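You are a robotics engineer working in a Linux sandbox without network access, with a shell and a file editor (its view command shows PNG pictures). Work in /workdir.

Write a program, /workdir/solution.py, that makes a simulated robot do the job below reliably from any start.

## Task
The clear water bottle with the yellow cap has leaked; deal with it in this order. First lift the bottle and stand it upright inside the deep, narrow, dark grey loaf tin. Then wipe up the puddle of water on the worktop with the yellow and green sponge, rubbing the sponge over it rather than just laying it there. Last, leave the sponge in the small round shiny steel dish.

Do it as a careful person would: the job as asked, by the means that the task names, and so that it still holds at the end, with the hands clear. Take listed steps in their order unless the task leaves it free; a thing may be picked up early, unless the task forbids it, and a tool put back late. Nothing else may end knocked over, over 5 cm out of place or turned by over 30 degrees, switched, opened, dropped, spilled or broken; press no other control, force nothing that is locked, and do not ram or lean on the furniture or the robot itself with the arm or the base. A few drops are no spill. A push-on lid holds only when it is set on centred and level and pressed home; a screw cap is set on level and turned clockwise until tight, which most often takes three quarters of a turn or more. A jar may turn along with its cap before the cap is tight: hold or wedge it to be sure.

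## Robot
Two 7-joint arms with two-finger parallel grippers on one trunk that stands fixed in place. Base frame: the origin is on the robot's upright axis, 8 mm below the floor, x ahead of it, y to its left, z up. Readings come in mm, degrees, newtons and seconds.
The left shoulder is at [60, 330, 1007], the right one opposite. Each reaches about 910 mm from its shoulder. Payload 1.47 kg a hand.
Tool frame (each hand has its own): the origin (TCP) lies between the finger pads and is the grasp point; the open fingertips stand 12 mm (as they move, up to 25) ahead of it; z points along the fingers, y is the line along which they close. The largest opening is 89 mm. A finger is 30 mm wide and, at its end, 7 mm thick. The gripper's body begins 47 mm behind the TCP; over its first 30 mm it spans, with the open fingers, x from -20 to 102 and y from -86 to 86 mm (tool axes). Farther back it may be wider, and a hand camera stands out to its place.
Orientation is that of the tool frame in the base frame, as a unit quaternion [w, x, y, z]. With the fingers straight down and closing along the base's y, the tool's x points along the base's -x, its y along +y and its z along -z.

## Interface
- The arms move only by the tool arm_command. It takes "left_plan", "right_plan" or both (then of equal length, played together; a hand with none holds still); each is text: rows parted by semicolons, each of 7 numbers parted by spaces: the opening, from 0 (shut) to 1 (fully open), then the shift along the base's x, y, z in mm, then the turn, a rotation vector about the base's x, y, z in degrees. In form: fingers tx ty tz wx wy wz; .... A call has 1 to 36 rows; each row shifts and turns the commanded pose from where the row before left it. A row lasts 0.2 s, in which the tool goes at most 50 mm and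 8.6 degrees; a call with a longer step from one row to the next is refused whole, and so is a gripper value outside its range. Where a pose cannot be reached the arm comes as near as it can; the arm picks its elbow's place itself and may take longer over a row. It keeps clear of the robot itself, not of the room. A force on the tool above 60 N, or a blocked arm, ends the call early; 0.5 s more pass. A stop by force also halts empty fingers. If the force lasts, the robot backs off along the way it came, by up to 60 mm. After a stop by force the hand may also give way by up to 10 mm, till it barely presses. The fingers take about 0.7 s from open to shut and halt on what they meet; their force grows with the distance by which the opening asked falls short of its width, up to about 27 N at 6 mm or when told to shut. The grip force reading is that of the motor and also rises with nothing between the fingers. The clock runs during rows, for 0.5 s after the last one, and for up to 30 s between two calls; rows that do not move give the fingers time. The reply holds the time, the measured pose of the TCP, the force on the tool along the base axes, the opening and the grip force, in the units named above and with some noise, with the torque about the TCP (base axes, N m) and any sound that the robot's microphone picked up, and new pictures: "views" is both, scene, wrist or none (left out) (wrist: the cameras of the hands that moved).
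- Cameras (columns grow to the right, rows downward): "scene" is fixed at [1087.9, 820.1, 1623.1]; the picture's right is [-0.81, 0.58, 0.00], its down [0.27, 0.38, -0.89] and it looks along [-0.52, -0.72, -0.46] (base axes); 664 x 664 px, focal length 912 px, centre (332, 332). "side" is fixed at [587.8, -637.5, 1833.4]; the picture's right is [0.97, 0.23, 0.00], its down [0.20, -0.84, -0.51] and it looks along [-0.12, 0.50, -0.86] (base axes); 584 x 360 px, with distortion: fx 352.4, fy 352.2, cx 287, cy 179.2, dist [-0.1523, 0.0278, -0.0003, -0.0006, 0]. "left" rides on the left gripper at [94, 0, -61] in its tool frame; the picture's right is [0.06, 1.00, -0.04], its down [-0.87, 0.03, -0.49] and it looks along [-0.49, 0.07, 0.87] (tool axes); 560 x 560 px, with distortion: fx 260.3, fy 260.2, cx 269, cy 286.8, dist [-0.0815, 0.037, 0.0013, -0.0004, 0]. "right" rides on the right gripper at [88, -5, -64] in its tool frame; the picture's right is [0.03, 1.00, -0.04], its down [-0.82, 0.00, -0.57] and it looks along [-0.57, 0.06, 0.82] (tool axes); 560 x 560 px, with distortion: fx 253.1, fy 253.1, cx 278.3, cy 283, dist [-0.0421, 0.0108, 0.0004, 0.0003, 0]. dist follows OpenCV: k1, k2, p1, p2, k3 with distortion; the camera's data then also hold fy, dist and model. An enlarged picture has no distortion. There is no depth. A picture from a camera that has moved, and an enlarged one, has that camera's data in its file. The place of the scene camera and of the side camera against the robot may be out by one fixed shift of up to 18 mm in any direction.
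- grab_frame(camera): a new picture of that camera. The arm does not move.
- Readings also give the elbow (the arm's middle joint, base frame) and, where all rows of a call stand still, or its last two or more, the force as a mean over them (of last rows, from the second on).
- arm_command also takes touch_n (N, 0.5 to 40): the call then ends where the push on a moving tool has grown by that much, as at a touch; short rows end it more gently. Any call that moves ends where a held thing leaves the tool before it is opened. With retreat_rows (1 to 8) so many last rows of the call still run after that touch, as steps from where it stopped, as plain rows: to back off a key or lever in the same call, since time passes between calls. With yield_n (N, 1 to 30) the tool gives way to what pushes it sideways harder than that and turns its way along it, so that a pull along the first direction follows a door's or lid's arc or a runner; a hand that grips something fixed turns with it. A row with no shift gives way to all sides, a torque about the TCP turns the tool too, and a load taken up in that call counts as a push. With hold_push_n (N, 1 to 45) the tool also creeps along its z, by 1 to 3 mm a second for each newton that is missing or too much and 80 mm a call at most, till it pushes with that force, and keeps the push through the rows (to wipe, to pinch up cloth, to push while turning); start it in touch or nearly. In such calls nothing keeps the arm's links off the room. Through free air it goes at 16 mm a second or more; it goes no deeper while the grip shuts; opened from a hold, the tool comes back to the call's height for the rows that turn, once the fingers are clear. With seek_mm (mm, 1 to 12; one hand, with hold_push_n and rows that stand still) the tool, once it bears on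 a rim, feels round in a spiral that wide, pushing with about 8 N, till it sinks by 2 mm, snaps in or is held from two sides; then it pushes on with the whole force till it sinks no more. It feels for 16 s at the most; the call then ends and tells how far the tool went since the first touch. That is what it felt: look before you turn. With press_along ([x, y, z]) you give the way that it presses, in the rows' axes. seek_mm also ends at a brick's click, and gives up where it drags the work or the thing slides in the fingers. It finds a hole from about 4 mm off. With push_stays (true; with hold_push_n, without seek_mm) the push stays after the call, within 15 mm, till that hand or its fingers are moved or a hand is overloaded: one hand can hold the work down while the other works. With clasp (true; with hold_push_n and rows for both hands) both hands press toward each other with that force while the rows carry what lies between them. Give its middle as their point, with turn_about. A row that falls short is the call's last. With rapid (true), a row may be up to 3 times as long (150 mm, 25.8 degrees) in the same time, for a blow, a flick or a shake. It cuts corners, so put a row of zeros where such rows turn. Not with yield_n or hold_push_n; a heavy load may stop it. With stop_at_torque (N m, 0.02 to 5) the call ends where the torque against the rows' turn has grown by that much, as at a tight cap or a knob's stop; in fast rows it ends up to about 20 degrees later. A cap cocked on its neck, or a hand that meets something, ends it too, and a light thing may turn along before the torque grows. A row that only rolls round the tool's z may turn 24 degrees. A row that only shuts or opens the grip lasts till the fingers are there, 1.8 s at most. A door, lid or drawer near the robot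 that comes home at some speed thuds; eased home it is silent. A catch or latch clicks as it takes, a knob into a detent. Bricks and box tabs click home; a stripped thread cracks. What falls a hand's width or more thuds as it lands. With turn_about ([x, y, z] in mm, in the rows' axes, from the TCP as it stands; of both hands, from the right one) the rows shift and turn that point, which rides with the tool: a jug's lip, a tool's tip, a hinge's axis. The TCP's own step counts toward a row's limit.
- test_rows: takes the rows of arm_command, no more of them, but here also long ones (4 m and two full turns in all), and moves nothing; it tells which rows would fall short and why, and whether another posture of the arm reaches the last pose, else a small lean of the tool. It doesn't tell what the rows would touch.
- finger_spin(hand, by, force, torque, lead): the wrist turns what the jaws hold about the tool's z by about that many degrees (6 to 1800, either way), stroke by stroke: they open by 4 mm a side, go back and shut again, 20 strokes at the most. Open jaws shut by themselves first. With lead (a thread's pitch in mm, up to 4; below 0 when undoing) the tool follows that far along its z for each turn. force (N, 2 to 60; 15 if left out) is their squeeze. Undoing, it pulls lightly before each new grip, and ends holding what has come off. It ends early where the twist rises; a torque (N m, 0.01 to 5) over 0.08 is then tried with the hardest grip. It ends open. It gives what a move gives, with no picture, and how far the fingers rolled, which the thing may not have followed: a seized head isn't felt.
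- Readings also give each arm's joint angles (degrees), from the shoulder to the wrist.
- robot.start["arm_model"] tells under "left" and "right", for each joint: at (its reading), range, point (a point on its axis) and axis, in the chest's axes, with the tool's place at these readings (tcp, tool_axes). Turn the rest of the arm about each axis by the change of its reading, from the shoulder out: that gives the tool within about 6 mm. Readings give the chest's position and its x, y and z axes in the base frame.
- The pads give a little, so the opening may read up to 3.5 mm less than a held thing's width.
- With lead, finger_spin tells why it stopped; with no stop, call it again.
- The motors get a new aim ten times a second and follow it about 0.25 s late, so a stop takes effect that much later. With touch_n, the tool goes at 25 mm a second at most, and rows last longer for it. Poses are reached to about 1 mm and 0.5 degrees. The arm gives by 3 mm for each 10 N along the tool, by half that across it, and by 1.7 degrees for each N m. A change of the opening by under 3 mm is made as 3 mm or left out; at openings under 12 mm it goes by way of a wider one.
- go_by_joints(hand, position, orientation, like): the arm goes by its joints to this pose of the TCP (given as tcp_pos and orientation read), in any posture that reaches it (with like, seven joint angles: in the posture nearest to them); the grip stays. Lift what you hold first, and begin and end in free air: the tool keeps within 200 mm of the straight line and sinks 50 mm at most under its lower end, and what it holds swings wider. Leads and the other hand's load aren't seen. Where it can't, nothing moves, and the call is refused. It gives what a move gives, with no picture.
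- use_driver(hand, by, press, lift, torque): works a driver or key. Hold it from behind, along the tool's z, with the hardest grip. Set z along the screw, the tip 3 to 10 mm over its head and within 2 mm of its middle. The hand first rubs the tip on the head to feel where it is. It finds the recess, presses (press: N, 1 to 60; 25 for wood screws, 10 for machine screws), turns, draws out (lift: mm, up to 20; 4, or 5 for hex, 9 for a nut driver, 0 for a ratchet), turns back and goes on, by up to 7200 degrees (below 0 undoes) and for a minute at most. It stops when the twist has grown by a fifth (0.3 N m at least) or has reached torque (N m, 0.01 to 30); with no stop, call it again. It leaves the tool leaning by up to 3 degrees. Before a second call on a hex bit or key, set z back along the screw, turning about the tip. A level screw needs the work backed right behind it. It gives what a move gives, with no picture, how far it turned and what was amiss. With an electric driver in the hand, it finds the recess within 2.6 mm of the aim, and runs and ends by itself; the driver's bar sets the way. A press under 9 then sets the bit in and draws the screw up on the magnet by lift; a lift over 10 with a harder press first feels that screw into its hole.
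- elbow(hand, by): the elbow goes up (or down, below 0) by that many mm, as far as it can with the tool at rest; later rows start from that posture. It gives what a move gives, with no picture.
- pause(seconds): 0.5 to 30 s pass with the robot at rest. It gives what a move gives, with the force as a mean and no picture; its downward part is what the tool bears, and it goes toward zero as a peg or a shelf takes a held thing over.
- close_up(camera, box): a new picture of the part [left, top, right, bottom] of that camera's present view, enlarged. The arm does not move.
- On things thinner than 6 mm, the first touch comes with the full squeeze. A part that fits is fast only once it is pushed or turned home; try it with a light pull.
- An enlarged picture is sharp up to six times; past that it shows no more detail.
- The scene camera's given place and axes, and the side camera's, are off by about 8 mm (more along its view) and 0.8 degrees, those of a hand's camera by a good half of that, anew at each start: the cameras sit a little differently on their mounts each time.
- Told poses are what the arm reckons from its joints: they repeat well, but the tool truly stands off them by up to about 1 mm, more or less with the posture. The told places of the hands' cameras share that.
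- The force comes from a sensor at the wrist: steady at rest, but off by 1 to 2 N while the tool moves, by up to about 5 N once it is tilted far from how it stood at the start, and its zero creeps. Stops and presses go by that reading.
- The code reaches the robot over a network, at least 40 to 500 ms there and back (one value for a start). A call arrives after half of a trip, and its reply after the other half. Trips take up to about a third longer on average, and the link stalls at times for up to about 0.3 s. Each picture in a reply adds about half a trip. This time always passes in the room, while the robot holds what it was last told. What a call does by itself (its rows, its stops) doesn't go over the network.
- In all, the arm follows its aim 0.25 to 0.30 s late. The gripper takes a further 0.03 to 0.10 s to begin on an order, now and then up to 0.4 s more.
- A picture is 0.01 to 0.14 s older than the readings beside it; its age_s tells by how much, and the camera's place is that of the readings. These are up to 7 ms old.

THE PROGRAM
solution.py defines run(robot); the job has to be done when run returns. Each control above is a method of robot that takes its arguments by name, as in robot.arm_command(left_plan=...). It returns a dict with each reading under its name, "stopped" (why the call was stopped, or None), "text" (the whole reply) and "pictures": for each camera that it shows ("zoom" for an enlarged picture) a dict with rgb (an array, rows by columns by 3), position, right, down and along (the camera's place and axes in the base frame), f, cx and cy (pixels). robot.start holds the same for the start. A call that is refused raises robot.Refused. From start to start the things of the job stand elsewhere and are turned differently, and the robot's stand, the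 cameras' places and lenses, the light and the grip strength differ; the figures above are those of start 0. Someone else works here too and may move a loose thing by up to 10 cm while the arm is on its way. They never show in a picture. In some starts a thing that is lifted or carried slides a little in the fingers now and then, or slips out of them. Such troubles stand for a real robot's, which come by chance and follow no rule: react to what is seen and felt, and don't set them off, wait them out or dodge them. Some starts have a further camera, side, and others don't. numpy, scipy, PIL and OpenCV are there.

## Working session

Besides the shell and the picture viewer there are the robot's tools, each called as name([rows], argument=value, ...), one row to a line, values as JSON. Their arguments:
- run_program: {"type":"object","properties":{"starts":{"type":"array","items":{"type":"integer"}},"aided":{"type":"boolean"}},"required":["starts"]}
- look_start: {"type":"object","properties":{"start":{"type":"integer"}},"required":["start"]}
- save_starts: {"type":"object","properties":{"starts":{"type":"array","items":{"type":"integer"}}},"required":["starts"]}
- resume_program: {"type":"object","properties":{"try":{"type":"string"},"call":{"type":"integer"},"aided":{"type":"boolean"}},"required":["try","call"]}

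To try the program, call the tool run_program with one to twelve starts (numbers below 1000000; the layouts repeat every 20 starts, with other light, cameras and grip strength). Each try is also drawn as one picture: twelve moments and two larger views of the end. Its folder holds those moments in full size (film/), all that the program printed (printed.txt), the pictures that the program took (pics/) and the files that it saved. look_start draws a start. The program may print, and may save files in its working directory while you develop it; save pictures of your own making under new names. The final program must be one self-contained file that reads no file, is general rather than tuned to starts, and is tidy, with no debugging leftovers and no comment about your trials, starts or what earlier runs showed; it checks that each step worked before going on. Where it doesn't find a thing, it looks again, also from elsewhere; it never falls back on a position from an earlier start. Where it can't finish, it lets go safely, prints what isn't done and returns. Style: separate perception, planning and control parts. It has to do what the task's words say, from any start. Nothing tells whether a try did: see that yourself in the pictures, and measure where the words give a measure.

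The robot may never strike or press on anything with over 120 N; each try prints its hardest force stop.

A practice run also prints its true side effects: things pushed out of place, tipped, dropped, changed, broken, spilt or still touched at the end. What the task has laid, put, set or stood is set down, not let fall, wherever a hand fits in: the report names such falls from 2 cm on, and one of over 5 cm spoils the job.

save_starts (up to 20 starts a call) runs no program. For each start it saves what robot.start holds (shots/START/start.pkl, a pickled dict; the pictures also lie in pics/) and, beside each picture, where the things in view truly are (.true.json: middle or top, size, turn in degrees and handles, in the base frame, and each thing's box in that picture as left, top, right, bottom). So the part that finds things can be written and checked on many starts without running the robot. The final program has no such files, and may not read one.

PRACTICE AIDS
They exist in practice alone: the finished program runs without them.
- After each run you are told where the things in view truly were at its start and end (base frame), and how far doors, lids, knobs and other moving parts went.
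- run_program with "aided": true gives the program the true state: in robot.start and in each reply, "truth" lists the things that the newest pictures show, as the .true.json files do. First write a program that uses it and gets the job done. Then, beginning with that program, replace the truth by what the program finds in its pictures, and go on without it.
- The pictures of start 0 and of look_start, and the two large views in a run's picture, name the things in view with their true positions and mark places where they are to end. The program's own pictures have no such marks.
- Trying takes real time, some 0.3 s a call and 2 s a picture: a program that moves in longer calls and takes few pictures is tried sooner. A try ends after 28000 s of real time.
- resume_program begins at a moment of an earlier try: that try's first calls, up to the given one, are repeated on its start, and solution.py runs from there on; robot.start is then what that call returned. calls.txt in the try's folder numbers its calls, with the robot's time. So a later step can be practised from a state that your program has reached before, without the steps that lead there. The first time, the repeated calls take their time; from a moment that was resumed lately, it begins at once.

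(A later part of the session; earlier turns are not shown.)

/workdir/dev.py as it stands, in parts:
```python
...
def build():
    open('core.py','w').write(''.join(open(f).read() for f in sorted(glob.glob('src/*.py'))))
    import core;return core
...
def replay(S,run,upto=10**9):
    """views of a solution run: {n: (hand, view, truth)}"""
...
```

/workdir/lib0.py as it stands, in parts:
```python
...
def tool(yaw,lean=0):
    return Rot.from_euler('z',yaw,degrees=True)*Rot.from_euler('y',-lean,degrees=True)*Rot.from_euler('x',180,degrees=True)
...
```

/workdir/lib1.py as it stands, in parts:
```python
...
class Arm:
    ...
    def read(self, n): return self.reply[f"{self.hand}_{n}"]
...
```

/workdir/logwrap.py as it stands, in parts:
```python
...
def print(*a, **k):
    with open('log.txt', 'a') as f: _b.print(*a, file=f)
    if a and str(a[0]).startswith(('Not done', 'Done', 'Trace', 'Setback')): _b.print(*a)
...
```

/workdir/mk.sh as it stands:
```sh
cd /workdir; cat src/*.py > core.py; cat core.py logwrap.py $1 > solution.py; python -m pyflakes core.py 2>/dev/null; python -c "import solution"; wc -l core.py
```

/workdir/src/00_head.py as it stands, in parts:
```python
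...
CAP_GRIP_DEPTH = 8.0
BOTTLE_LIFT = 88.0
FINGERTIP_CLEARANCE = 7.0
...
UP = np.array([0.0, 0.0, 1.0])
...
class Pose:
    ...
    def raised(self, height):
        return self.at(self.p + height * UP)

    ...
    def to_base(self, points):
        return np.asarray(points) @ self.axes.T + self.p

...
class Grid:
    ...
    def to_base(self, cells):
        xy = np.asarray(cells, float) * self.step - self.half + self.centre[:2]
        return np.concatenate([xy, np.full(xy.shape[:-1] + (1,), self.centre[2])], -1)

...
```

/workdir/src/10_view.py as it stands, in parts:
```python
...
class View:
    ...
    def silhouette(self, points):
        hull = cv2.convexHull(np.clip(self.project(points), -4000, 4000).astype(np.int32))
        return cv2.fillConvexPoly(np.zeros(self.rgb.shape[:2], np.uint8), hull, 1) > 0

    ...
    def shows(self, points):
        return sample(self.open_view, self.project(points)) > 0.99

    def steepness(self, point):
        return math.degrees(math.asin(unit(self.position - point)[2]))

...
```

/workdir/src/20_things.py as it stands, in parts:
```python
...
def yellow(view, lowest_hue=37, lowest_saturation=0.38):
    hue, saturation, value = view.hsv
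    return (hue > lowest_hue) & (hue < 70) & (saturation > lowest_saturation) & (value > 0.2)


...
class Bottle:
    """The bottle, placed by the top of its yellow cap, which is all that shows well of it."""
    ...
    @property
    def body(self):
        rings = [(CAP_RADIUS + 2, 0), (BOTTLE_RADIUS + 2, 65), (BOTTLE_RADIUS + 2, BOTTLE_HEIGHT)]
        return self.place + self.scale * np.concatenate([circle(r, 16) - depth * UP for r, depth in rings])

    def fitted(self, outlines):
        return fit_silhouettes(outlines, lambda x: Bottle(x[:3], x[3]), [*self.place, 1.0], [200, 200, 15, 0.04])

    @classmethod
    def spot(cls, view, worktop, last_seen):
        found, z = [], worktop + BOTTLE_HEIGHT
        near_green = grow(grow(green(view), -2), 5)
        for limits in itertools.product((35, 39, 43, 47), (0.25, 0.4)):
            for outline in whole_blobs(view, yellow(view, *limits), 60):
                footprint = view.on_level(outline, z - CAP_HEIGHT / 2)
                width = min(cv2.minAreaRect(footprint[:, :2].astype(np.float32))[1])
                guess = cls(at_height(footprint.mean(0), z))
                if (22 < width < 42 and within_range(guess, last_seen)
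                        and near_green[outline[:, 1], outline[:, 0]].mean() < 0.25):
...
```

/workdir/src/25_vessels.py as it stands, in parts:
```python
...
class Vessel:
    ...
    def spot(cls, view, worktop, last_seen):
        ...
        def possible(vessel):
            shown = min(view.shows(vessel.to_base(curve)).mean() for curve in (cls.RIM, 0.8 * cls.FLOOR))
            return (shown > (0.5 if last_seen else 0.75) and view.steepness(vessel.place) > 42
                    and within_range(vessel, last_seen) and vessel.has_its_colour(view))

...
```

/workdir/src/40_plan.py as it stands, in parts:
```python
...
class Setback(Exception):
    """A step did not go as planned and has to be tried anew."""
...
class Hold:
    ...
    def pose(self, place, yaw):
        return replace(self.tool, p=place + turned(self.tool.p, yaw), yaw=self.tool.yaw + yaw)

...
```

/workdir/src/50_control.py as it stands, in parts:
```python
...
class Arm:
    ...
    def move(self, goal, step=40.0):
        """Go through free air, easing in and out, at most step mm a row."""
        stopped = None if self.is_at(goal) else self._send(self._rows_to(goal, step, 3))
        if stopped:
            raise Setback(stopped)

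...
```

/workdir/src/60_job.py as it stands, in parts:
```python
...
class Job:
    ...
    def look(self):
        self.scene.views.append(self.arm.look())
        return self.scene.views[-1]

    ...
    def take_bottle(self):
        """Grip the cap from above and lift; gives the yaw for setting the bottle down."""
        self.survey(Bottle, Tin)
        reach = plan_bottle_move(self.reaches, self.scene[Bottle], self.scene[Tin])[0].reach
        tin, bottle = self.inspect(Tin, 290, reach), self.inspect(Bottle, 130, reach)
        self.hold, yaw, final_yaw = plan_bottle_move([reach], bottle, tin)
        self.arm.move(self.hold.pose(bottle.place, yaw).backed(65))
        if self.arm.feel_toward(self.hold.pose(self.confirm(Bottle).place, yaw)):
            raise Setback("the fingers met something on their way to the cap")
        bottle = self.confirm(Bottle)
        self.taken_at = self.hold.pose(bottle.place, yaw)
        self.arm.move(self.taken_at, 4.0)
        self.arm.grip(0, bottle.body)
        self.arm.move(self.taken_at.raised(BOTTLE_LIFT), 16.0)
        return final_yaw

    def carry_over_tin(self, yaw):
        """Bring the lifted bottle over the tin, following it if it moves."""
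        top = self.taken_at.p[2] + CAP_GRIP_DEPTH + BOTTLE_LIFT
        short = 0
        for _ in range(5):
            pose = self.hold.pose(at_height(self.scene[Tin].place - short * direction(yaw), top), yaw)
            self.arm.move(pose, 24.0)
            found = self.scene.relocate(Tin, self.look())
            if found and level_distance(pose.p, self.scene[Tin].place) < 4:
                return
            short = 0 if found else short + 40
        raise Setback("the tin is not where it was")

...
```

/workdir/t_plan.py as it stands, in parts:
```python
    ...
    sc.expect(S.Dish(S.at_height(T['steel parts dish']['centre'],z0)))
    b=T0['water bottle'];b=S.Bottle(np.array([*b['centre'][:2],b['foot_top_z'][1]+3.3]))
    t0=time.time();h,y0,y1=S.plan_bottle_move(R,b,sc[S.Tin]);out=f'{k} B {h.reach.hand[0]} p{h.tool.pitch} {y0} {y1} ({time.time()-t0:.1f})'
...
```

View /workdir/v/a.png

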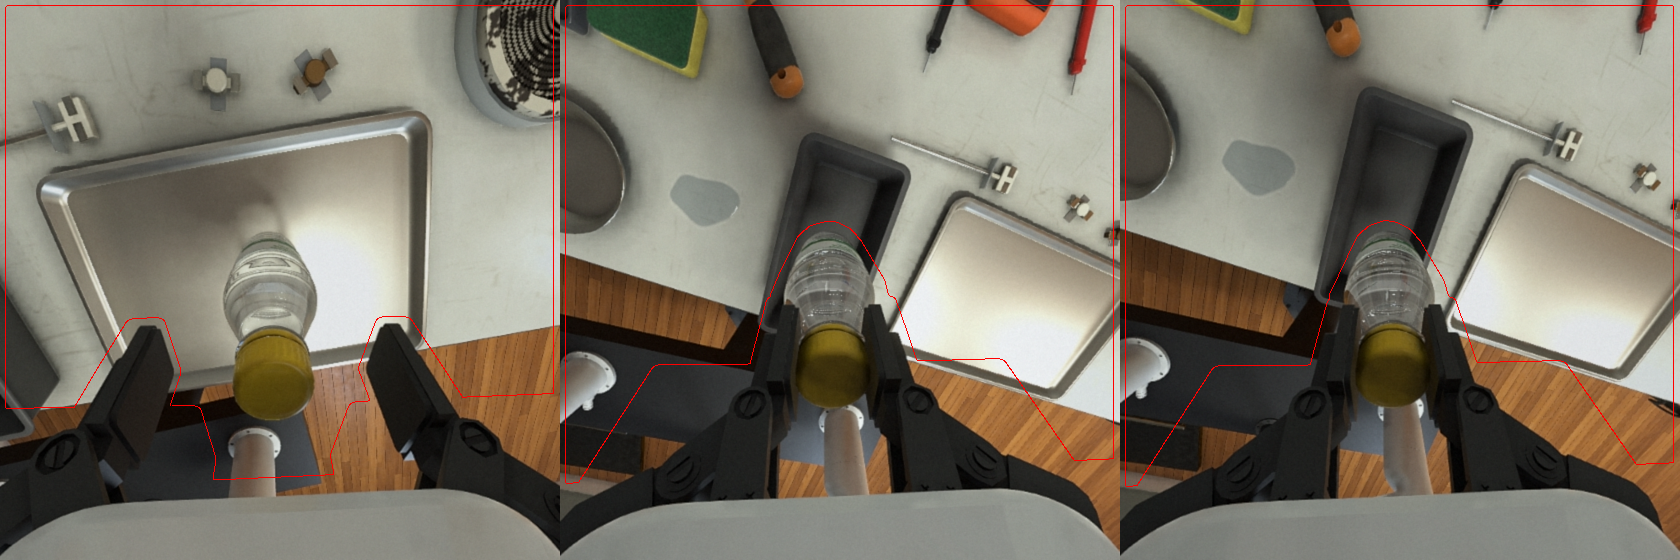

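```bash
cd /workdir && for r in 007_start0 007_start10; do echo $r; grep -B1 -- '-> water' runs/$r/log.txt | grep -v '^--' | cut -c1-110 | sed 's/ypr.*F/F/; s/ J .*//' | paste - - | awk '{print $2,$3,$7,$11,$13,$14,$21,$23}' | tr -d '],' | awk '{printf "%s t%s z%s F%s o%s d=%.0f tilt%s | ", $1,$2,$3,$4,$5,$3-$7,$8} END{print ""}'; done
```

```text
007_start0
17 t40.5 z1195.5 F-4.3 o29.6 d=86 tilt0 | 18 t44.8 z1195.2 F-4.1 o29.6 d=92 tilt0 | 20 t46.8 z1195.7 F-4.4 o29.6 d=93 tilt0 | 22 t49.1 z1195.4 F-4.1 o29.6 d=92 tilt0 | 24 t50.9 z1195.2 F-4.3 o29.6 d=92 tilt0 | 26 t53.0 z1195.3 F-4.3 o29.6 d=92 tilt1 | 28 t58.4 z1195.7 F-4.1 o29.6 d=93 tilt0 | 29 t64.4 z1113.9 F-2.2 o29.6 d=93 tilt0 | 42 t86.9 z1194.3 F-4.3 o29.6 d=86 tilt0 | 43 t91.2 z1194.4 F-4.2 o29.6 d=89 tilt1 | 45 t93.3 z1194.5 F-4.1 o29.6 d=90 tilt0 | 47 t95.6 z1195.4 F-4.3 o29.6 d=89 tilt1 | 49 t97.7 z1194.8 F-4.1 o29.6 d=90 tilt0 | 51 t100.0 z1194.8 F-4.1 o29.6 d=90 tilt0 | 53 t104.9 z1194.7 F-4.5 o29.6 d=90 tilt0 | 54 t110.8 z1111.0 F-2.5 o29.6 d=90 tilt0 | 68 t134.2 z1195.7 F-4.2 o29.6 d=87 tilt0 | 69 t138.6 z1195.3 F-4.3 o29.6 d=92 tilt0 | 71 t140.9 z1195.5 F-4.0 o29.6 d=92 tilt0 | 73 t143.5 z1194.8 F-4.3 o29.6 d=93 tilt0 | 75 t145.7 z1194.6 F-4.1 o29.6 d=93 tilt0 | 77 t148.4 z1195.8 F-4.2 o29.6 d=93 tilt0 | 79 t153.6 z1195.9 F-4.0 o29.6 d=93 tilt0 | 80 t159.6 z1113.5 F-2.4 o29.6 d=92 tilt1 | 93 t182.1 z1195.7 F-4.2 o30.0 d=113 tilt1 | 94 t186.4 z1195.5 F-4.1 o30.0 d=114 tilt0 | 96 t188.7 z1196.4 F-4.3 o30.0 d=113 tilt0 | 98 t191.4 z1195.7 F-4.0 o30.0 d=113 tilt1 | 100 t193.7 z1194.5 F-4.3 o30.0 d=114 tilt0 | 102 t195.8 z1196.2 F-4.1 o30.0 d=113 tilt0 | 104 t200.9 z1196.0 F-4.2 o30.0 d=113 tilt0 | 105 t205.8 z1133.9 F-2.4 o30.0 d=113 tilt1 | 118 t227.6 z1194.9 F-4.0 o29.2 d=89 tilt0 | 119 t232.1 z1195.3 F-4.2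 o29.2 d=89 tilt0 | 121 t234.3 z1195.0 F-4.2 o29.2 d=89 tilt0 | 123 t237.0 z1195.4 F-4.3 o29.2 d=89 tilt1 | 125 t239.8 z1195.9 F-4.1 o29.2 d=89 tilt1 | 127 t242.3 z1194.9 F-4.1 o29.2 d=89 tilt0 | 129 t247.7 z1194.2 F-3.9 o29.2 d=89 tilt0 | 130 t253.7 z1110.0 F-2.7 o29.2 d=89 tilt0 | 143 t276.2 z1195.1 F-4.1 o29.2 d=87 tilt0 | 144 t280.7 z1194.4 F-4.3 o29.2 d=87 tilt0 | 146 t283.1 z1195.7 F-3.8 o29.2 d=87 tilt0 | 148 t285.8 z1195.1 F-3.8 o29.2 d=91 tilt1 | 150 t288.2 z1195.1 F-4.3 o29.2 d=91 tilt1 | 152 t291.1 z1195.3 F-3.9 o29.2 d=91 tilt1 | 154 t296.5 z1194.3 F-4.1 o29.2 d=91 tilt0 | 155 t302.4 z1112.2 F-2.3 o29.2 d=91 tilt1 | 156 t303.9 z1112.3 F0.0 o88.8 d=91 tilt0 | 
007_start10
16 t43.6 z1186.3 F-4.2 o29.6 d=86 tilt0 | 17 t47.4 z1186.4 F-4.3 o29.2 d=91 tilt0 | 19 t50.5 z1185.6 F-4.1 o29.2 d=91 tilt0 | 21 t53.5 z1186.9 F-3.5 o29.2 d=91 tilt0 | 23 t56.5 z1186.4 F-4.1 o29.2 d=90 tilt0 | 25 t59.7 z1186.1 F-3.9 o29.2 d=91 tilt0 | 27 t64.7 z1185.9 F-4.3 o29.2 d=91 tilt0 | 28 t70.9 z1103.5 F-2.2 o29.2 d=90 tilt0 | 41 t96.6 z1186.0 F-4.2 o29.6 d=92 tilt0 | 42 t100.5 z1186.4 F-4.2 o29.6 d=92 tilt0 | 44 t103.7 z1187.2 F-4.0 o29.6 d=92 tilt0 | 46 t106.7 z1187.3 F-3.6 o29.6 d=92 tilt0 | 48 t109.8 z1186.8 F-4.2 o29.6 d=93 tilt0 | 50 t112.8 z1186.6 F-3.3 o29.6 d=93 tilt0 | 52 t118.3 z1186.8 F-3.5 o29.6 d=93 tilt0 | 53 t124.4 z1105.1 F-2.4 o29.6 d=92 tilt0 | 65 t148.9 z1186.6 F-4.3 o29.6 d=87 tilt0 | 66 t152.7 z1186.5 F-4.1 o29.2 d=86 tilt0 | 68 t156.0 z1186.6 F-3.9 o29.2 d=87 tilt0 | 70 t159.5 z1186.0 F-3.8 o29.2 d=87 tilt0 | 72 t162.8 z1186.7 F-3.7 o29.2 d=87 tilt1 | 74 t166.1 z1187.2 F-3.4 o29.2 d=86 tilt0 | 76 t171.4 z1185.8 F-4.1 o29.2 d=87 tilt0 | 77 t177.5 z1102.5 F-2.5 o29.2 d=90 tilt0 | 90 t203.0 z1186.7 F-4.2 o29.6 d=94 tilt0 | 91 t206.8 z1187.4 F-3.6 o29.6 d=93 tilt0 |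 93 t209.8 z1186.7 F-4.0 o29.6 d=94 tilt0 | 95 t212.8 z1188.2 F-4.0 o29.6 d=94 tilt0 | 97 t216.0 z1187.1 F-3.5 o29.6 d=94 tilt0 | 99 t219.0 z1186.3 F-3.9 o29.6 d=93 tilt0 | 101 t224.2 z1187.6 F-4.4 o29.6 d=94 tilt0 | 102 t230.4 z1106.5 F-2.2 o29.6 d=94 tilt0 | 114 t254.0 z1165.9 F0.7 o0.0 d=153 tilt0 | 126 t277.9 z1186.5 F-3.7 o29.6 d=86 tilt0 | 127 t281.6 z1187.0 F-4.0 o29.6 d=86 tilt1 | 129 t285.1 z1187.5 F-3.7 o29.2 d=86 tilt0 | 131 t288.8 z1187.3 F-3.7 o29.2 d=86 tilt1 | 133 t292.3 z1186.5 F-3.6 o29.2 d=86 tilt0 | 135 t295.8 z1188.2 F-3.5 o29.2 d=86 tilt1 | 137 t301.5 z1186.4 F-3.9 o29.2 d=86 tilt0 | 138 t307.9 z1098.9 F-2.6 o29.2 d=86 tilt0 | 
```

```bash
cd /workdir && python - <<'E'
s=open('src/25_vessels.py').read()
s=s.replace('''            shown = min(view.shows(vessel.to_base(curve)).mean() for curve in (cls.RIM, 0.8 * cls.FLOOR))
            return (shown > (0.5 if last_seen else 0.75) and view.steepness(vessel.place) > 42
''','''            rim, floor = (view.shows(vessel.to_base(curve)).mean() for curve in (cls.RIM, 0.8 * cls.FLOOR))
            return (rim > (0.5 if last_seen else 0.75) and floor > 0.2 and view.steepness(vessel.place) > 42
''')
open('src/25_vessels.py','w').write(s)
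s=open('src/20_things.py').read()
s=s.replace('''    @classmethod
    def spot(cls, view, worktop, last_seen):
        found, z =''','''    def sag(self, view):
        """How far below its supposed place a close view shows the cap."""
        coloured = yellow(view, 35, 0.4) - 0.5
        return max(range(0, 36, 3), key=lambda depth: coloured[view.silhouette(self.solid - depth * UP)].sum())

    @classmethod
    def spot(cls, view, worktop, last_seen):
        found, z =''')
open('src/20_things.py','w').write(s)
s=open('src/60_job.py').read()
s=s.replace('''        self.arm.move(self.taken_at.raised(BOTTLE_LIFT), 16.0)
        return''','''        self.arm.move(self.taken_at.raised(BOTTLE_LIFT), 18.0)
        if Bottle(self.arm.pose.p + CAP_GRIP_DEPTH * UP).sag(self.arm.look()) > 13:
            raise Setback("the cap has slid down to the fingertips")
        return''')
s=s.replace("self.scene[Tin].place) < 4:","self.scene[Tin].place) < 6:")
open('src/60_job.py','w').write(s)
s=open('src/00_head.py').read()
s=s.replace("BOTTLE_LIFT = 88.0","BOTTLE_LIFT = 98.0")
open('src/00_head.py','w').write(s)
E
sh mk.sh; export OMP_NUM_THREADS=1 OPENBLAS_NUM_THREADS=1; python - <<'E'
from dev import *
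S=build()
for r in ('runs/007_start0','runs/007_start10'):
  V=replay(S,r)
  print([(S.Bottle(v.tool.p+[0,0,8]).sag(v),round(v.tool.p[2]-T['water bottle']['centre'][2]-86)) for h,v,T in V.values() if v.load is not None][::2])
E
```

```text
1398 core.py
[(6, 6), (6, 6), (6, 6), (0, 4), (3, 4), (6, 7), (6, 7), (6, 7), (27, 27), (27, 28), (3, 3), (3, 3), (3, 4), (0, 2), (3, 5)]
[(6, 5), (6, 5), (6, 5), (6, 6), (6, 7), (0, 2), (0, 1), (0, 1), (9, 8), (9, 8), (0, 0), (0, 0), (0, 1)]
```

run_program(starts=[0,10], aided=true)

```text
start 0: the program ran to its end; ended at 185 s after 80 calls; force stops 0; side effects: none; picture: runs/008_start0/film.png
truly, at the start (base frame, mm): water bottle middle [544.0, -491.0, 1021.0], turned 51.0 degrees; loaf tin middle [559.0, -154.0, 956.0], turned -1.0 degrees; sponge middle [743.0, 88.0, 939.0]; steel parts dish middle [569.0, 178.0, 938.0], turned 178.0 degrees; lid middle [544.0, -491.0, 1112.0], turned 51.0 degrees
truly, at the end (base frame, mm): water bottle middle [560.0, -152.0, 1020.0], turned 81.0 degrees; loaf tin middle [559.0, -155.0, 956.0], turned -1.0 degrees; sponge middle [572.0, 175.0, 943.0]; steel parts dish middle [569.0, 178.0, 938.0], turned 178.0 degrees; baking tray middle [533.0, -473.0, 932.0], turned -95.0 degrees; lid middle [560.0, -152.0, 1112.0], turned 81.0 degrees
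truly, parts that move: multimeter dial turns from 0 (shut) to 120 (open) degrees: 0 at the start, 0 to 0 on the way, 0 at the end
Done.

start 10: the program ran to its end; ended at 292 s after 114 calls; force stops 0; side effects: none; picture: runs/008_start10/film.png
truly, at the start (base frame, mm): water bottle middle [455.0, -399.0, 1013.0], turned -142.0 degrees; loaf tin middle [526.0, -179.0, 947.0], turned -8.0 degrees; sponge middle [820.0, 45.0, 930.0]; steel parts dish middle [446.0, 151.0, 930.0], turned -163.0 degrees; lid middle [455.0, -399.0, 1104.0], turned -142.0 degrees
truly, at the end (base frame, mm): water bottle middle [528.0, -179.0, 1012.0], turned -114.0 degrees; loaf tin middle [526.0, -179.0, 947.0], turned -8.0 degrees; sponge middle [444.0, 152.0, 934.0]; steel parts dish middle [446.0, 151.0, 930.0], turned -163.0 degrees; baking tray middle [499.0, -482.0, 923.0], turned -92.0 degrees; lid middle [528.0, -179.0, 1104.0], turned -114.0 degrees
truly, parts that move: multimeter dial turns from 0 (shut) to 120 (open) degrees: 0 at the start, 0 to 0 on the way, 0 at the end; spare pack release button turns from 0 (shut) to 14 (open) degrees: -0 at the start, -0 to -0 on the way, -0 at the end; spares drawer slides from 0 (shut) to 400 (open) mm: 0 at the start, 0 to 0 on the way, 0 at the end
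Setback: it slipped out of the fingers
Done.
```

```bash
cd /workdir && ls && ls runs && wc -l src/*.py && cat mk.sh && cat logwrap.py && cat src/00_head.py src/10_view.py
```

```text
cand0.pkl
cand1.pkl
collect.py
core.py
dev.py
feat.pkl
lib0.py
lib1.py
logwrap.py
mk.sh
mont.py
o1
o2
o3
o4
old_things.py
pics
runs
shots
show.sh
solution.py
src
start0
t_cal.py
t_cand.py
t_det.py
t_f2.py
t_feat.py
t_plan.py
t_pud.py
t_pud0.py
t_shape.py
t_v2.py
t_ves.py
tab.py
v
ves0.pkl
ves1.pkl
002_start0
003_start10
003_start34
004_start12
004_start19
004_start24
004_start28
005_start1
005_start11
005_start15
005_start16
005_start2
005_start3
005_start30
005_start40
005_start5
005_start6
005_start7
005_start9
006_start0
006_start10
007_start0
007_start10
008_start0
008_start10
  165 src/00_head.py
  241 src/10_view.py
  136 src/20_things.py
  152 src/25_vessels.py
  108 src/30_puddle.py
  267 src/40_plan.py
  115 src/50_control.py
  214 src/60_job.py
 1398 total
cd /workdir; cat src/*.py > core.py; cat core.py logwrap.py $1 > solution.py; python -m pyflakes core.py 2>/dev/null; python -c "import solution"; wc -l core.py


# ---- practice only ----
class _Log:
    def __init__(s, robot):
        s._r = robot; s.start = robot.start; s.Refused = robot.Refused; s.n = 0; s.T = {}; s.rec = []
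        s._note('start', {}, robot.start)
    def _note(s, name, k, r):
        s.rec.append((s.n, name, {a: b for a, b in k.items()}, {a: ({c: {e: f for e, f in p.items() if e != 'rgb'} for c, p in b.items()} if a == 'pictures' else b) for a, b in r.items() if a != 'text'}))
        h = 'left' if ('left_plan' in k or k.get('camera') == 'left' or k.get('hand') == 'left') else 'right'
        if name in ('arm_command', 'go_by_joints', 'pause', 'elbow'):
            o = {a: b for a, b in k.items() if 'plan' not in a and a != 'press_along'}
            w, x, y, z = r[h + '_orientation']
            e = (Rotation.from_quat([x, y, z, w]) * FLIP).as_euler('ZXY', degrees=True)
            print('#', s.n, r['time'], h[0], r[h + '_tcp_pos'], 'ypr %.0f %.0f %.0f' % (e[0], -e[2], e[1]), 'F', r[h + '_ft_force'], 'o', r[h + '_opening'], r[h + '_grip_force'], 'J', *[int(v) for v in r[h + '_joint angles']], *o, (r['stopped'] or '')[:110], *[(a, b) for a, b in r.items() if 'sound' in a or 'heard' in a])
        elif name != 'start':
            print('#', s.n, name, k.get('camera'))
        for t in r.get('truth') or []:
            old = s.T.get(t['name'])
            if old and (np.linalg.norm(np.subtract(old['centre'], t['centre'])) > 1.9 or abs(old.get('tilt', 0) - t.get('tilt', 0)) > 1) and t['name'] != 'lid':
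                print('#    ->', t['name'], t['centre'], t.get('yaw'), t.get('tilt'))
            s.T[t['name']] = t
    def __getattr__(s, name):
        f = getattr(s._r, name)
        def call(**k):
            r = f(**k); s.n += 1; s._note(name, k, r); return r
        return call
import builtins as _b
def print(*a, **k):
    with open('log.txt', 'a') as f: _b.print(*a, file=f)
    if a and str(a[0]).startswith(('Not done', 'Done', 'Trace', 'Setback')): _b.print(*a)
def _spy(name):
    f = getattr(Scene, name)
    def g(self, kind, *a):
        r = f(self, kind, *a); t = self.things.get(kind); s = self.sightings.get(kind)
        print('   ', name, kind.__name__, r, t and np.round(t.place, 1), *[np.round(getattr(t, k), 2) for k in ('yaw', 'tilt', 'scale', 'size') if hasattr(t, k)], 'merit', s and round(float(s[-1].merit), 3))
        return r
    setattr(Scene, name, g)
for _n in ('search', 'relocate', 'triangulate'): _spy(_n)
_run = run
def run(robot):
    import pickle, traceback
    robot = _Log(robot)
    try:
        globals().get('_prelude', lambda r: None)(robot)
        _run(robot)
    except Exception:
        print(traceback.format_exc())
    pickle.dump(robot.rec, open('rec.pkl', 'wb'))
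"""Stand the leaking bottle in the loaf tin, rub up the puddle, leave the sponge in the dish.

The file has five parts: geometry, perception, planning, control and the job itself.
Lengths are in mm, angles in degrees, forces in N, places in the robot's base frame.
"""
import itertools
import math
from dataclasses import dataclass, replace
from functools import cached_property, lru_cache

import cv2
import numpy as np
from scipy import ndimage
from scipy.optimize import least_squares
from scipy.spatial.transform import Rotation

# Rough figures that the searches start from; the true ones are measured.
WORKTOP_GUESS = 914.0
BOTTLE_HEIGHT, BOTTLE_RADIUS = 194.0, 31.0
CAP_HEIGHT, CAP_RADIUS = 12.5, 15.2
TIN_SIZE, TIN_TAPER = np.array([239.0, 124.0, 67.0]), 15.0
DISH_RADIUS, DISH_FLOOR_RADIUS, DISH_HEIGHT = 75.7, 55.5, 32.0
SPONGE_SIZE = np.array([92.0, 64.0, 32.0])
MOVED_AT_MOST = 130.0

FULL_OPENING = 89.0
CAP_GRIP_DEPTH = 8.0
BOTTLE_LIFT = 98.0
FINGERTIP_CLEARANCE = 7.0
TOUCH_FORCE, WIPE_FORCE = 3.5, 5.0


# ======================================================================================
# Geometry
# ======================================================================================

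UP = np.array([0.0, 0.0, 1.0])
FLIP = Rotation.from_euler("x", 180, degrees=True)


def wrap(angle, period=360.0):
    return (angle + period / 2) % period - period / 2


def heading(vector):
    return math.degrees(math.atan2(vector[1], vector[0]))


def direction(angle):
    return np.array([math.cos(math.radians(angle)), math.sin(math.radians(angle)), 0.0])


def level_distance(a, b):
    return math.hypot(a[0] - b[0], a[1] - b[1])


def at_height(point, z):
    return np.array([point[0], point[1], z], float)


def unit(vectors):
    return vectors / np.maximum(np.linalg.norm(vectors, axis=-1, keepdims=True), 1e-9)


def turned(points, yaw):
    return points @ np.array([direction(yaw), direction(yaw + 90), UP])


def circle(radius, count=72):
    angles = np.linspace(0, 2 * np.pi, count, endpoint=False)
    return radius * np.stack([np.cos(angles), np.sin(angles), 0 * angles], -1)


def rounded_rectangle(length, width, corner, counts=(24, 12)):
    """Outline points, anticlockwise; counts are for a long and a short side."""
    a, b = length / 2 - corner, width / 2 - corner
    centres = np.array([[a, b, 0], [-a, b, 0], [-a, -b, 0], [a, -b, 0], [a, b, 0]])
    ring = circle(corner, 12)
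    parts = []
    for i in range(4):
        parts.append(centres[i] + ring[3 * i + 1:3 * i + 3])
        parts.append(np.linspace(centres[i], centres[i + 1], counts[i % 2]) + ring[(3 * i + 3) % 12])
    return np.concatenate(parts)


def box_points(box, spacing=math.inf):
    """A lattice through a box given as three (low, high) pairs; by default its corners."""
    ticks = [np.linspace(lo, hi, 2 + int(abs(hi - lo) / spacing)) for lo, hi in box]
    return np.array(list(itertools.product(*ticks)))


def fingertip_lead(opening):
    """How far the fingertips stand ahead of the TCP; they swing forward as they close."""
    return math.sqrt(55.0 ** 2 - (opening / 2 - 9.0) ** 2) - 30.0


def jaw_boxes(opening):
    """The two fingers and their two linkages, as boxes in the tool frame."""
    half, tip = opening / 2, fingertip_lead(opening)
    fingers = [((-15, 15), (s * half, s * (half + 11)), (tip - 42, tip)) for s in (-1, 1)]
    links = [((-16, 16), (s * max(half - 22, 0), s * (half + 41)), (-70, tip - 36)) for s in (-1, 1)]
    return fingers + links


@dataclass(frozen=True)
class Pose:
    """A tool pose. With no pitch and roll the fingers point down and yaw is the heading of the
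    camera's side. Pitch leans the fingers toward that heading; roll tips the closing line."""
    p: np.ndarray
    yaw: float
    pitch: float = 0.0
    roll: float = 0.0

    @cached_property
    def rotation(self):
        return Rotation.from_euler("ZXY", [self.yaw, self.roll, -self.pitch], degrees=True) * FLIP

    @cached_property
    def axes(self):
        return self.rotation.as_matrix()

    def at(self, p):
        return replace(self, p=np.asarray(p, float))

    def raised(self, height):
        return self.at(self.p + height * UP)

    def backed(self, distance):
        return self.at(self.p - distance * self.axes[:, 2])

    def backed_to(self, z):
        return self.backed(max(0.0, (self.p[2] - z) / self.axes[2, 2]))

    def to_base(self, points):
        return np.asarray(points) @ self.axes.T + self.p

    def to_tool(self, points):
        return (np.asarray(points) - self.p) @ self.axes


@dataclass(frozen=True)
class Grid:
    """A level square raster about a point; columns run along x, rows along y."""
    centre: np.ndarray
    half: float
    step: float

    @cached_property
    def points(self):
        ticks = np.arange(-self.half, self.half + self.step / 2, self.step)
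        x, y = np.meshgrid(ticks, ticks)
        return (np.stack([x, y, 0 * x], -1) + self.centre).astype(np.float32)

    def to_base(self, cells):
        xy = np.asarray(cells, float) * self.step - self.half + self.centre[:2]
        return np.concatenate([xy, np.full(xy.shape[:-1] + (1,), self.centre[2])], -1)

    def to_cells(self, points):
        return (np.asarray(points)[..., :2] - self.centre[:2] + self.half) / self.step

    def mask_of(self, outline):
        mask = np.zeros(self.points.shape[:2], np.uint8)
        return cv2.fillPoly(mask, [np.round(self.to_cells(outline)).astype(np.int32)], 1) > 0


# ======================================================================================
# Perception: hand cameras
# ======================================================================================

def sample(image, pixels):
    """Bilinear values of an image at an array of (column, row) places."""
    flat = np.asarray(pixels, np.float32).reshape(-1, 2)
    padded = np.pad(flat, ((0, -len(flat) % 1024), (0, 0))).reshape(-1, 1024, 2)
    values = cv2.remap(image, padded, None, cv2.INTER_LINEAR, borderMode=cv2.BORDER_REPLICATE)
    return values.reshape(-1, *image.shape[2:])[:len(flat)].reshape(pixels.shape[:-1] + image.shape[2:])


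def blur(image, sigma):
    return cv2.GaussianBlur(image.astype(np.float32), (0, 0), sigma)


def grow(mask, radius):
    """Widen a mask by so many cells, or shrink it if the radius is negative."""
    disc = cv2.getStructuringElement(cv2.MORPH_ELLIPSE, (2 * abs(round(radius)) + 1,) * 2)
    return (cv2.dilate if radius > 0 else cv2.erode)(mask.astype(np.uint8), disc) > 0


def blobs(mask, least):
    """The outer contours of a mask's patches that cover at least so many cells."""
    contours, _ = cv2.findContours(mask.astype(np.uint8), cv2.RETR_EXTERNAL, cv2.CHAIN_APPROX_NONE)
    return [c[:, 0] for c in contours if cv2.contourArea(c) >= least]


def solidity(contour):
    return cv2.contourArea(contour) / cv2.contourArea(cv2.convexHull(contour))


def edge_field(image, softness):
    """Edge normals with doubled angles, of length up to 1 whatever the contrast."""
    gx, gy = (cv2.Sobel(image, cv2.CV_32F, *order) / 8 for order in ((1, 0), (0, 1)))
    xx, yy, xy = (gx * gx).mean(2), (gy * gy).mean(2), (gx * gy).mean(2)
    return np.stack([xx - yy, 2 * xy], -1) / (xx + yy + softness ** 2)[..., None]


class View:
    """One picture of a hand camera, placed by the latest estimate of that camera's mount."""

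    def __init__(self, picture, tool, opening, mount, load=None):
        self.rgb = np.asarray(picture["rgb"], np.uint8)
        self.tool, self.opening, self.mount, self.load = tool, opening, mount, load
        self.told_position = np.array(picture["position"], float)
        self.told_axes = np.array([picture[name] for name in ("right", "down", "along")], float)
        self.focal = np.array([picture["f"], picture.get("fy") or picture["f"]], float)
        self.middle = np.array([picture["cx"], picture["cy"]], float)
        self.dist = np.zeros(5) if picture.get("dist") is None else np.array(picture["dist"], float)

    @property
    def position(self):
        return self.told_position + self.mount.shift @ self.told_axes

    @property
    def axes(self):
        return self.mount.turn @ self.told_axes

    def project(self, points):
        local = (points - self.position) @ self.axes.T
        depth = np.maximum(local[..., 2], 1.0)
        x, y = local[..., 0] / depth, local[..., 1] / depth
        k1, k2, p1, p2, k3 = self.dist
        r2 = np.minimum(x * x + y * y, 3.0)
        gain = 1 + r2 * (k1 + r2 * (k2 + r2 * k3)) + 2 * np.clip(p1 * y + p2 * x, -0.01, 0.01)
        return np.stack([x * gain + p2 * r2, y * gain + p1 * r2], -1) * self.focal + self.middle

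    def local_rays(self, pixels):
        flat = ((np.asarray(pixels, float) - self.middle) / self.focal).reshape(-1, 1, 2)
        ideal = cv2.undistortPoints(flat, np.eye(3), self.dist)[:, 0]
        return unit(np.column_stack([ideal, np.ones(len(ideal))]))

    def rays(self, pixels):
        return self.local_rays(pixels) @ self.axes

    def on_level(self, pixels, z):
        rays = self.rays(pixels)
        return self.position + rays * ((z - self.position[2]) / np.minimum(rays[:, 2:], -0.05))

    def silhouette(self, points):
        hull = cv2.convexHull(np.clip(self.project(points), -4000, 4000).astype(np.int32))
        return cv2.fillConvexPoly(np.zeros(self.rgb.shape[:2], np.uint8), hull, 1) > 0

    @cached_property
    def open_view(self):
        """1 where the picture shows the room, 0 on its border, the gripper and what that holds."""
        hidden = np.ones(self.rgb.shape[:2], bool)
        hidden[1:-1, 1:-1] = False
        for box in jaw_boxes(self.opening) + [((-28, 28), (-56, 56), (-80, -45))]:
            hidden |= self.silhouette(self.tool.to_base(box_points(box, 25)))
        if self.load is not None:
            hidden |= self.silhouette(self.tool.to_base(self.load))
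        return (~grow(hidden, 5)).astype(np.float32)

    def shows(self, points):
        return sample(self.open_view, self.project(points)) > 0.99

    def steepness(self, point):
        return math.degrees(math.asin(unit(self.position - point)[2]))

    @cached_property
    def colour(self):
        """The picture scaled so that the bare worktop, its commonest pale grey, reads (1, 1, 1)."""
        image = blur(self.rgb, 0.7)
        pixels = image[::4, ::4][self.open_view[::4, ::4] > 0]
        pale = pixels[(pixels.min(1) > 0.68 * pixels.max(1)) & (pixels.max(1) > 60)]
        if len(pale) < 50:
            return image / 170.0
        low, high = np.percentile(pale.sum(1), [55, 92])
        return image / np.median(pale[(pale.sum(1) >= low) & (pale.sum(1) <= high)], axis=0)

    @cached_property
    def hsv(self):
        return cv2.split(cv2.cvtColor(self.colour.astype(np.float32), cv2.COLOR_RGB2HSV))

    @cached_property
    def log_colour(self):
        return np.log(self.colour + 0.08)

    @cached_property
    def edges(self):
        return blur(edge_field(self.log_colour, 0.012), 0.7) * self.open_view[..., None]

    @cached_property
    def bare(self):
        """Where the picture shows the bare worktop, in light or shade."""
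        _, saturation, value = self.hsv
        return grow((value > 0.42) & (saturation < 0.16), -1)

    def tones(self, points):
        """The saturation and brightness that the view shows at points."""
        return [sample(channel, self.project(points)) for channel in self.hsv[1:]]

    def flattened(self, image, grid):
        """An image of this view laid onto a level grid, and the cells that the view shows."""
        pixels = self.project(grid.points)
        return sample(image, pixels), sample(self.open_view, pixels) > 0.99

    def field(self, z, step):
        """A grid over what the view shows of a level."""
        return Grid(self.on_level([self.middle - [0, 60]], z)[0], 1.35 * (self.position[2] - z) + 40, step)

    @cached_property
    def landmarks(self):
        """Rays (camera axes) and descriptors of distinct spots, found in a view from above."""
        grid = self.field(WORKTOP_GUESS, 1.4)
        flat, shown = self.flattened(cv2.cvtColor(self.rgb, cv2.COLOR_RGB2GRAY), grid)
        flat = (255 * np.sqrt(flat / 255)).astype(np.uint8)
        finder = cv2.SIFT_create(700, contrastThreshold=0.015)
        spots, descriptors = finder.detectAndCompute(flat, grow(shown, -6).astype(np.uint8))
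        if len(spots) < 8:
            return None
        return self.local_rays(self.project(grid.to_base([spot.pt for spot in spots]))), descriptors


def ray_gaps(first, second, first_rays, second_rays):
    """Where pairs of rays from two views pass each other: signed gaps and middle points."""
    a, b = first_rays @ first.axes, second_rays @ second.axes
    base, normal = second.position - first.position, np.cross(a, b)
    sine = np.maximum(np.linalg.norm(normal, axis=1), 1e-6)
    along = (np.cross(base, b) * normal).sum(1) / sine ** 2
    return normal @ base / sine, first.position + a * along[:, None]


def fingertip_outline(opening):
    """Points on the fingertips' outline as the hand camera sees it, and the way out of the
    finger at each (tool frame)."""
    half, tip = opening / 2 + 0.5, fingertip_lead(opening)
    edges = [((-15, half, tip - 28), (-15, half, tip - 5), 10, (-1, -1, 0)),
             ((-10, half, tip), (10, half, tip), 10, (0, -1, 1)),
             ((14, half + 2.5, tip), (14, half + 5.5, tip), 6, (1, 0, 1)),
             ((15, half + 7, tip - 10), (15, half + 7, tip - 4), 6, (1, 1, 0))]
    points = np.concatenate([np.linspace(a, b, count) for a, b, count, _ in edges])
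    outward = unit(np.concatenate([np.tile(way, (count, 1)) for _, _, count, way in edges]))
    return np.concatenate([points, points * [1, -1, 1]]), np.concatenate([outward, outward * [1, -1, 1]])


class Mount:
    """How a hand camera truly sits, against its told place: a shift and a turn in its own axes.

    The open fingertips in its pictures give the shift; spots seen from several poses give both."""

    def __init__(self):
        self.shift, self.turn = np.zeros(3), np.eye(3)
        self.views, self.matches = [], []

    def learn(self, view):
        self.views.append(view)
        fingers = self._find_fingertips()
        self._solve(fingers)
        for earlier in self.views[-6:-1]:
            self._match(earlier, view)
        self._solve(fingers)

    def _find_fingertips(self):
        view = self.views[-1]
        brightest = np.log(blur(np.max([v.rgb.max(2) for v in self.views], axis=0), 1.0) + 25)
        points, outward = fingertip_outline(view.opening)
        edge = view.tool.to_base(points)
        along = np.gradient(view.project(edge).reshape(-1, 2, 2), axis=1).reshape(-1, 2)
        normals = unit(along[:, ::-1] * [1, -1])
        away = view.project(view.tool.to_base(points + outward)) - view.project(edge)
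        normals *= np.sign((normals * away).sum(1, keepdims=True))
        best = np.zeros(3)
        for span, spacing, reach in ((14, 2.0, 4.0), (2, 0.5, 1.5)):
            shifts = best + box_points([(-span, span), (-span, span), (-2 * span, 2 * span)], spacing)
            pixels = view.project(edge - ((shifts - self.shift) @ view.told_axes)[:, None])
            rise = sample(brightest, pixels + reach * normals) - sample(brightest, pixels - reach * normals)
            pick = np.argmax(np.minimum(rise, 0.7).mean(1))
            best = shifts[pick]
        clear = rise[pick] > 0.15
        return view, edge[clear], pixels[pick][clear], normals[clear]

    def _match(self, first, second):
        if None in (first.landmarks, second.landmarks) or np.linalg.norm(first.position - second.position) < 50:
            return
        pairs = cv2.BFMatcher().knnMatch(first.landmarks[1], second.landmarks[1], k=2)
        pairs = np.array([(a.queryIdx, a.trainIdx) for a, b in pairs if a.distance < 0.75 * b.distance])
        if len(pairs) == 0:
            return
        a, b = first.landmarks[0][pairs[:, 0]], second.landmarks[0][pairs[:, 1]]
        gaps, points = ray_gaps(first, second, a, b)
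        good = (np.abs(gaps) < 15) & (np.abs(points[:, 2] - WORKTOP_GUESS - 30) < 80)
        if good.sum() >= 4:
            self.matches.append((first, second, a[good], b[good]))

    def _solve(self, fingers):
        view, edge, pixels, normals = fingers

        def errors(x):
            self.shift, self.turn = x[:3], Rotation.from_rotvec(x[3:], degrees=True).as_matrix()
            tips = ((view.project(edge) - pixels) * normals).sum(1)
            gaps = [ray_gaps(*match)[0] for match in self.matches]
            softened = [np.sign(g) * np.sqrt(np.log1p(np.square(g / 0.8))) for g in gaps]
            return np.concatenate([x[:3] / [4, 4, 10], x[3:] / 0.4, tips / 2, *softened])

        start = np.r_[self.shift, Rotation.from_matrix(self.turn).as_rotvec(degrees=True)]
        errors(least_squares(errors, start).x)
```

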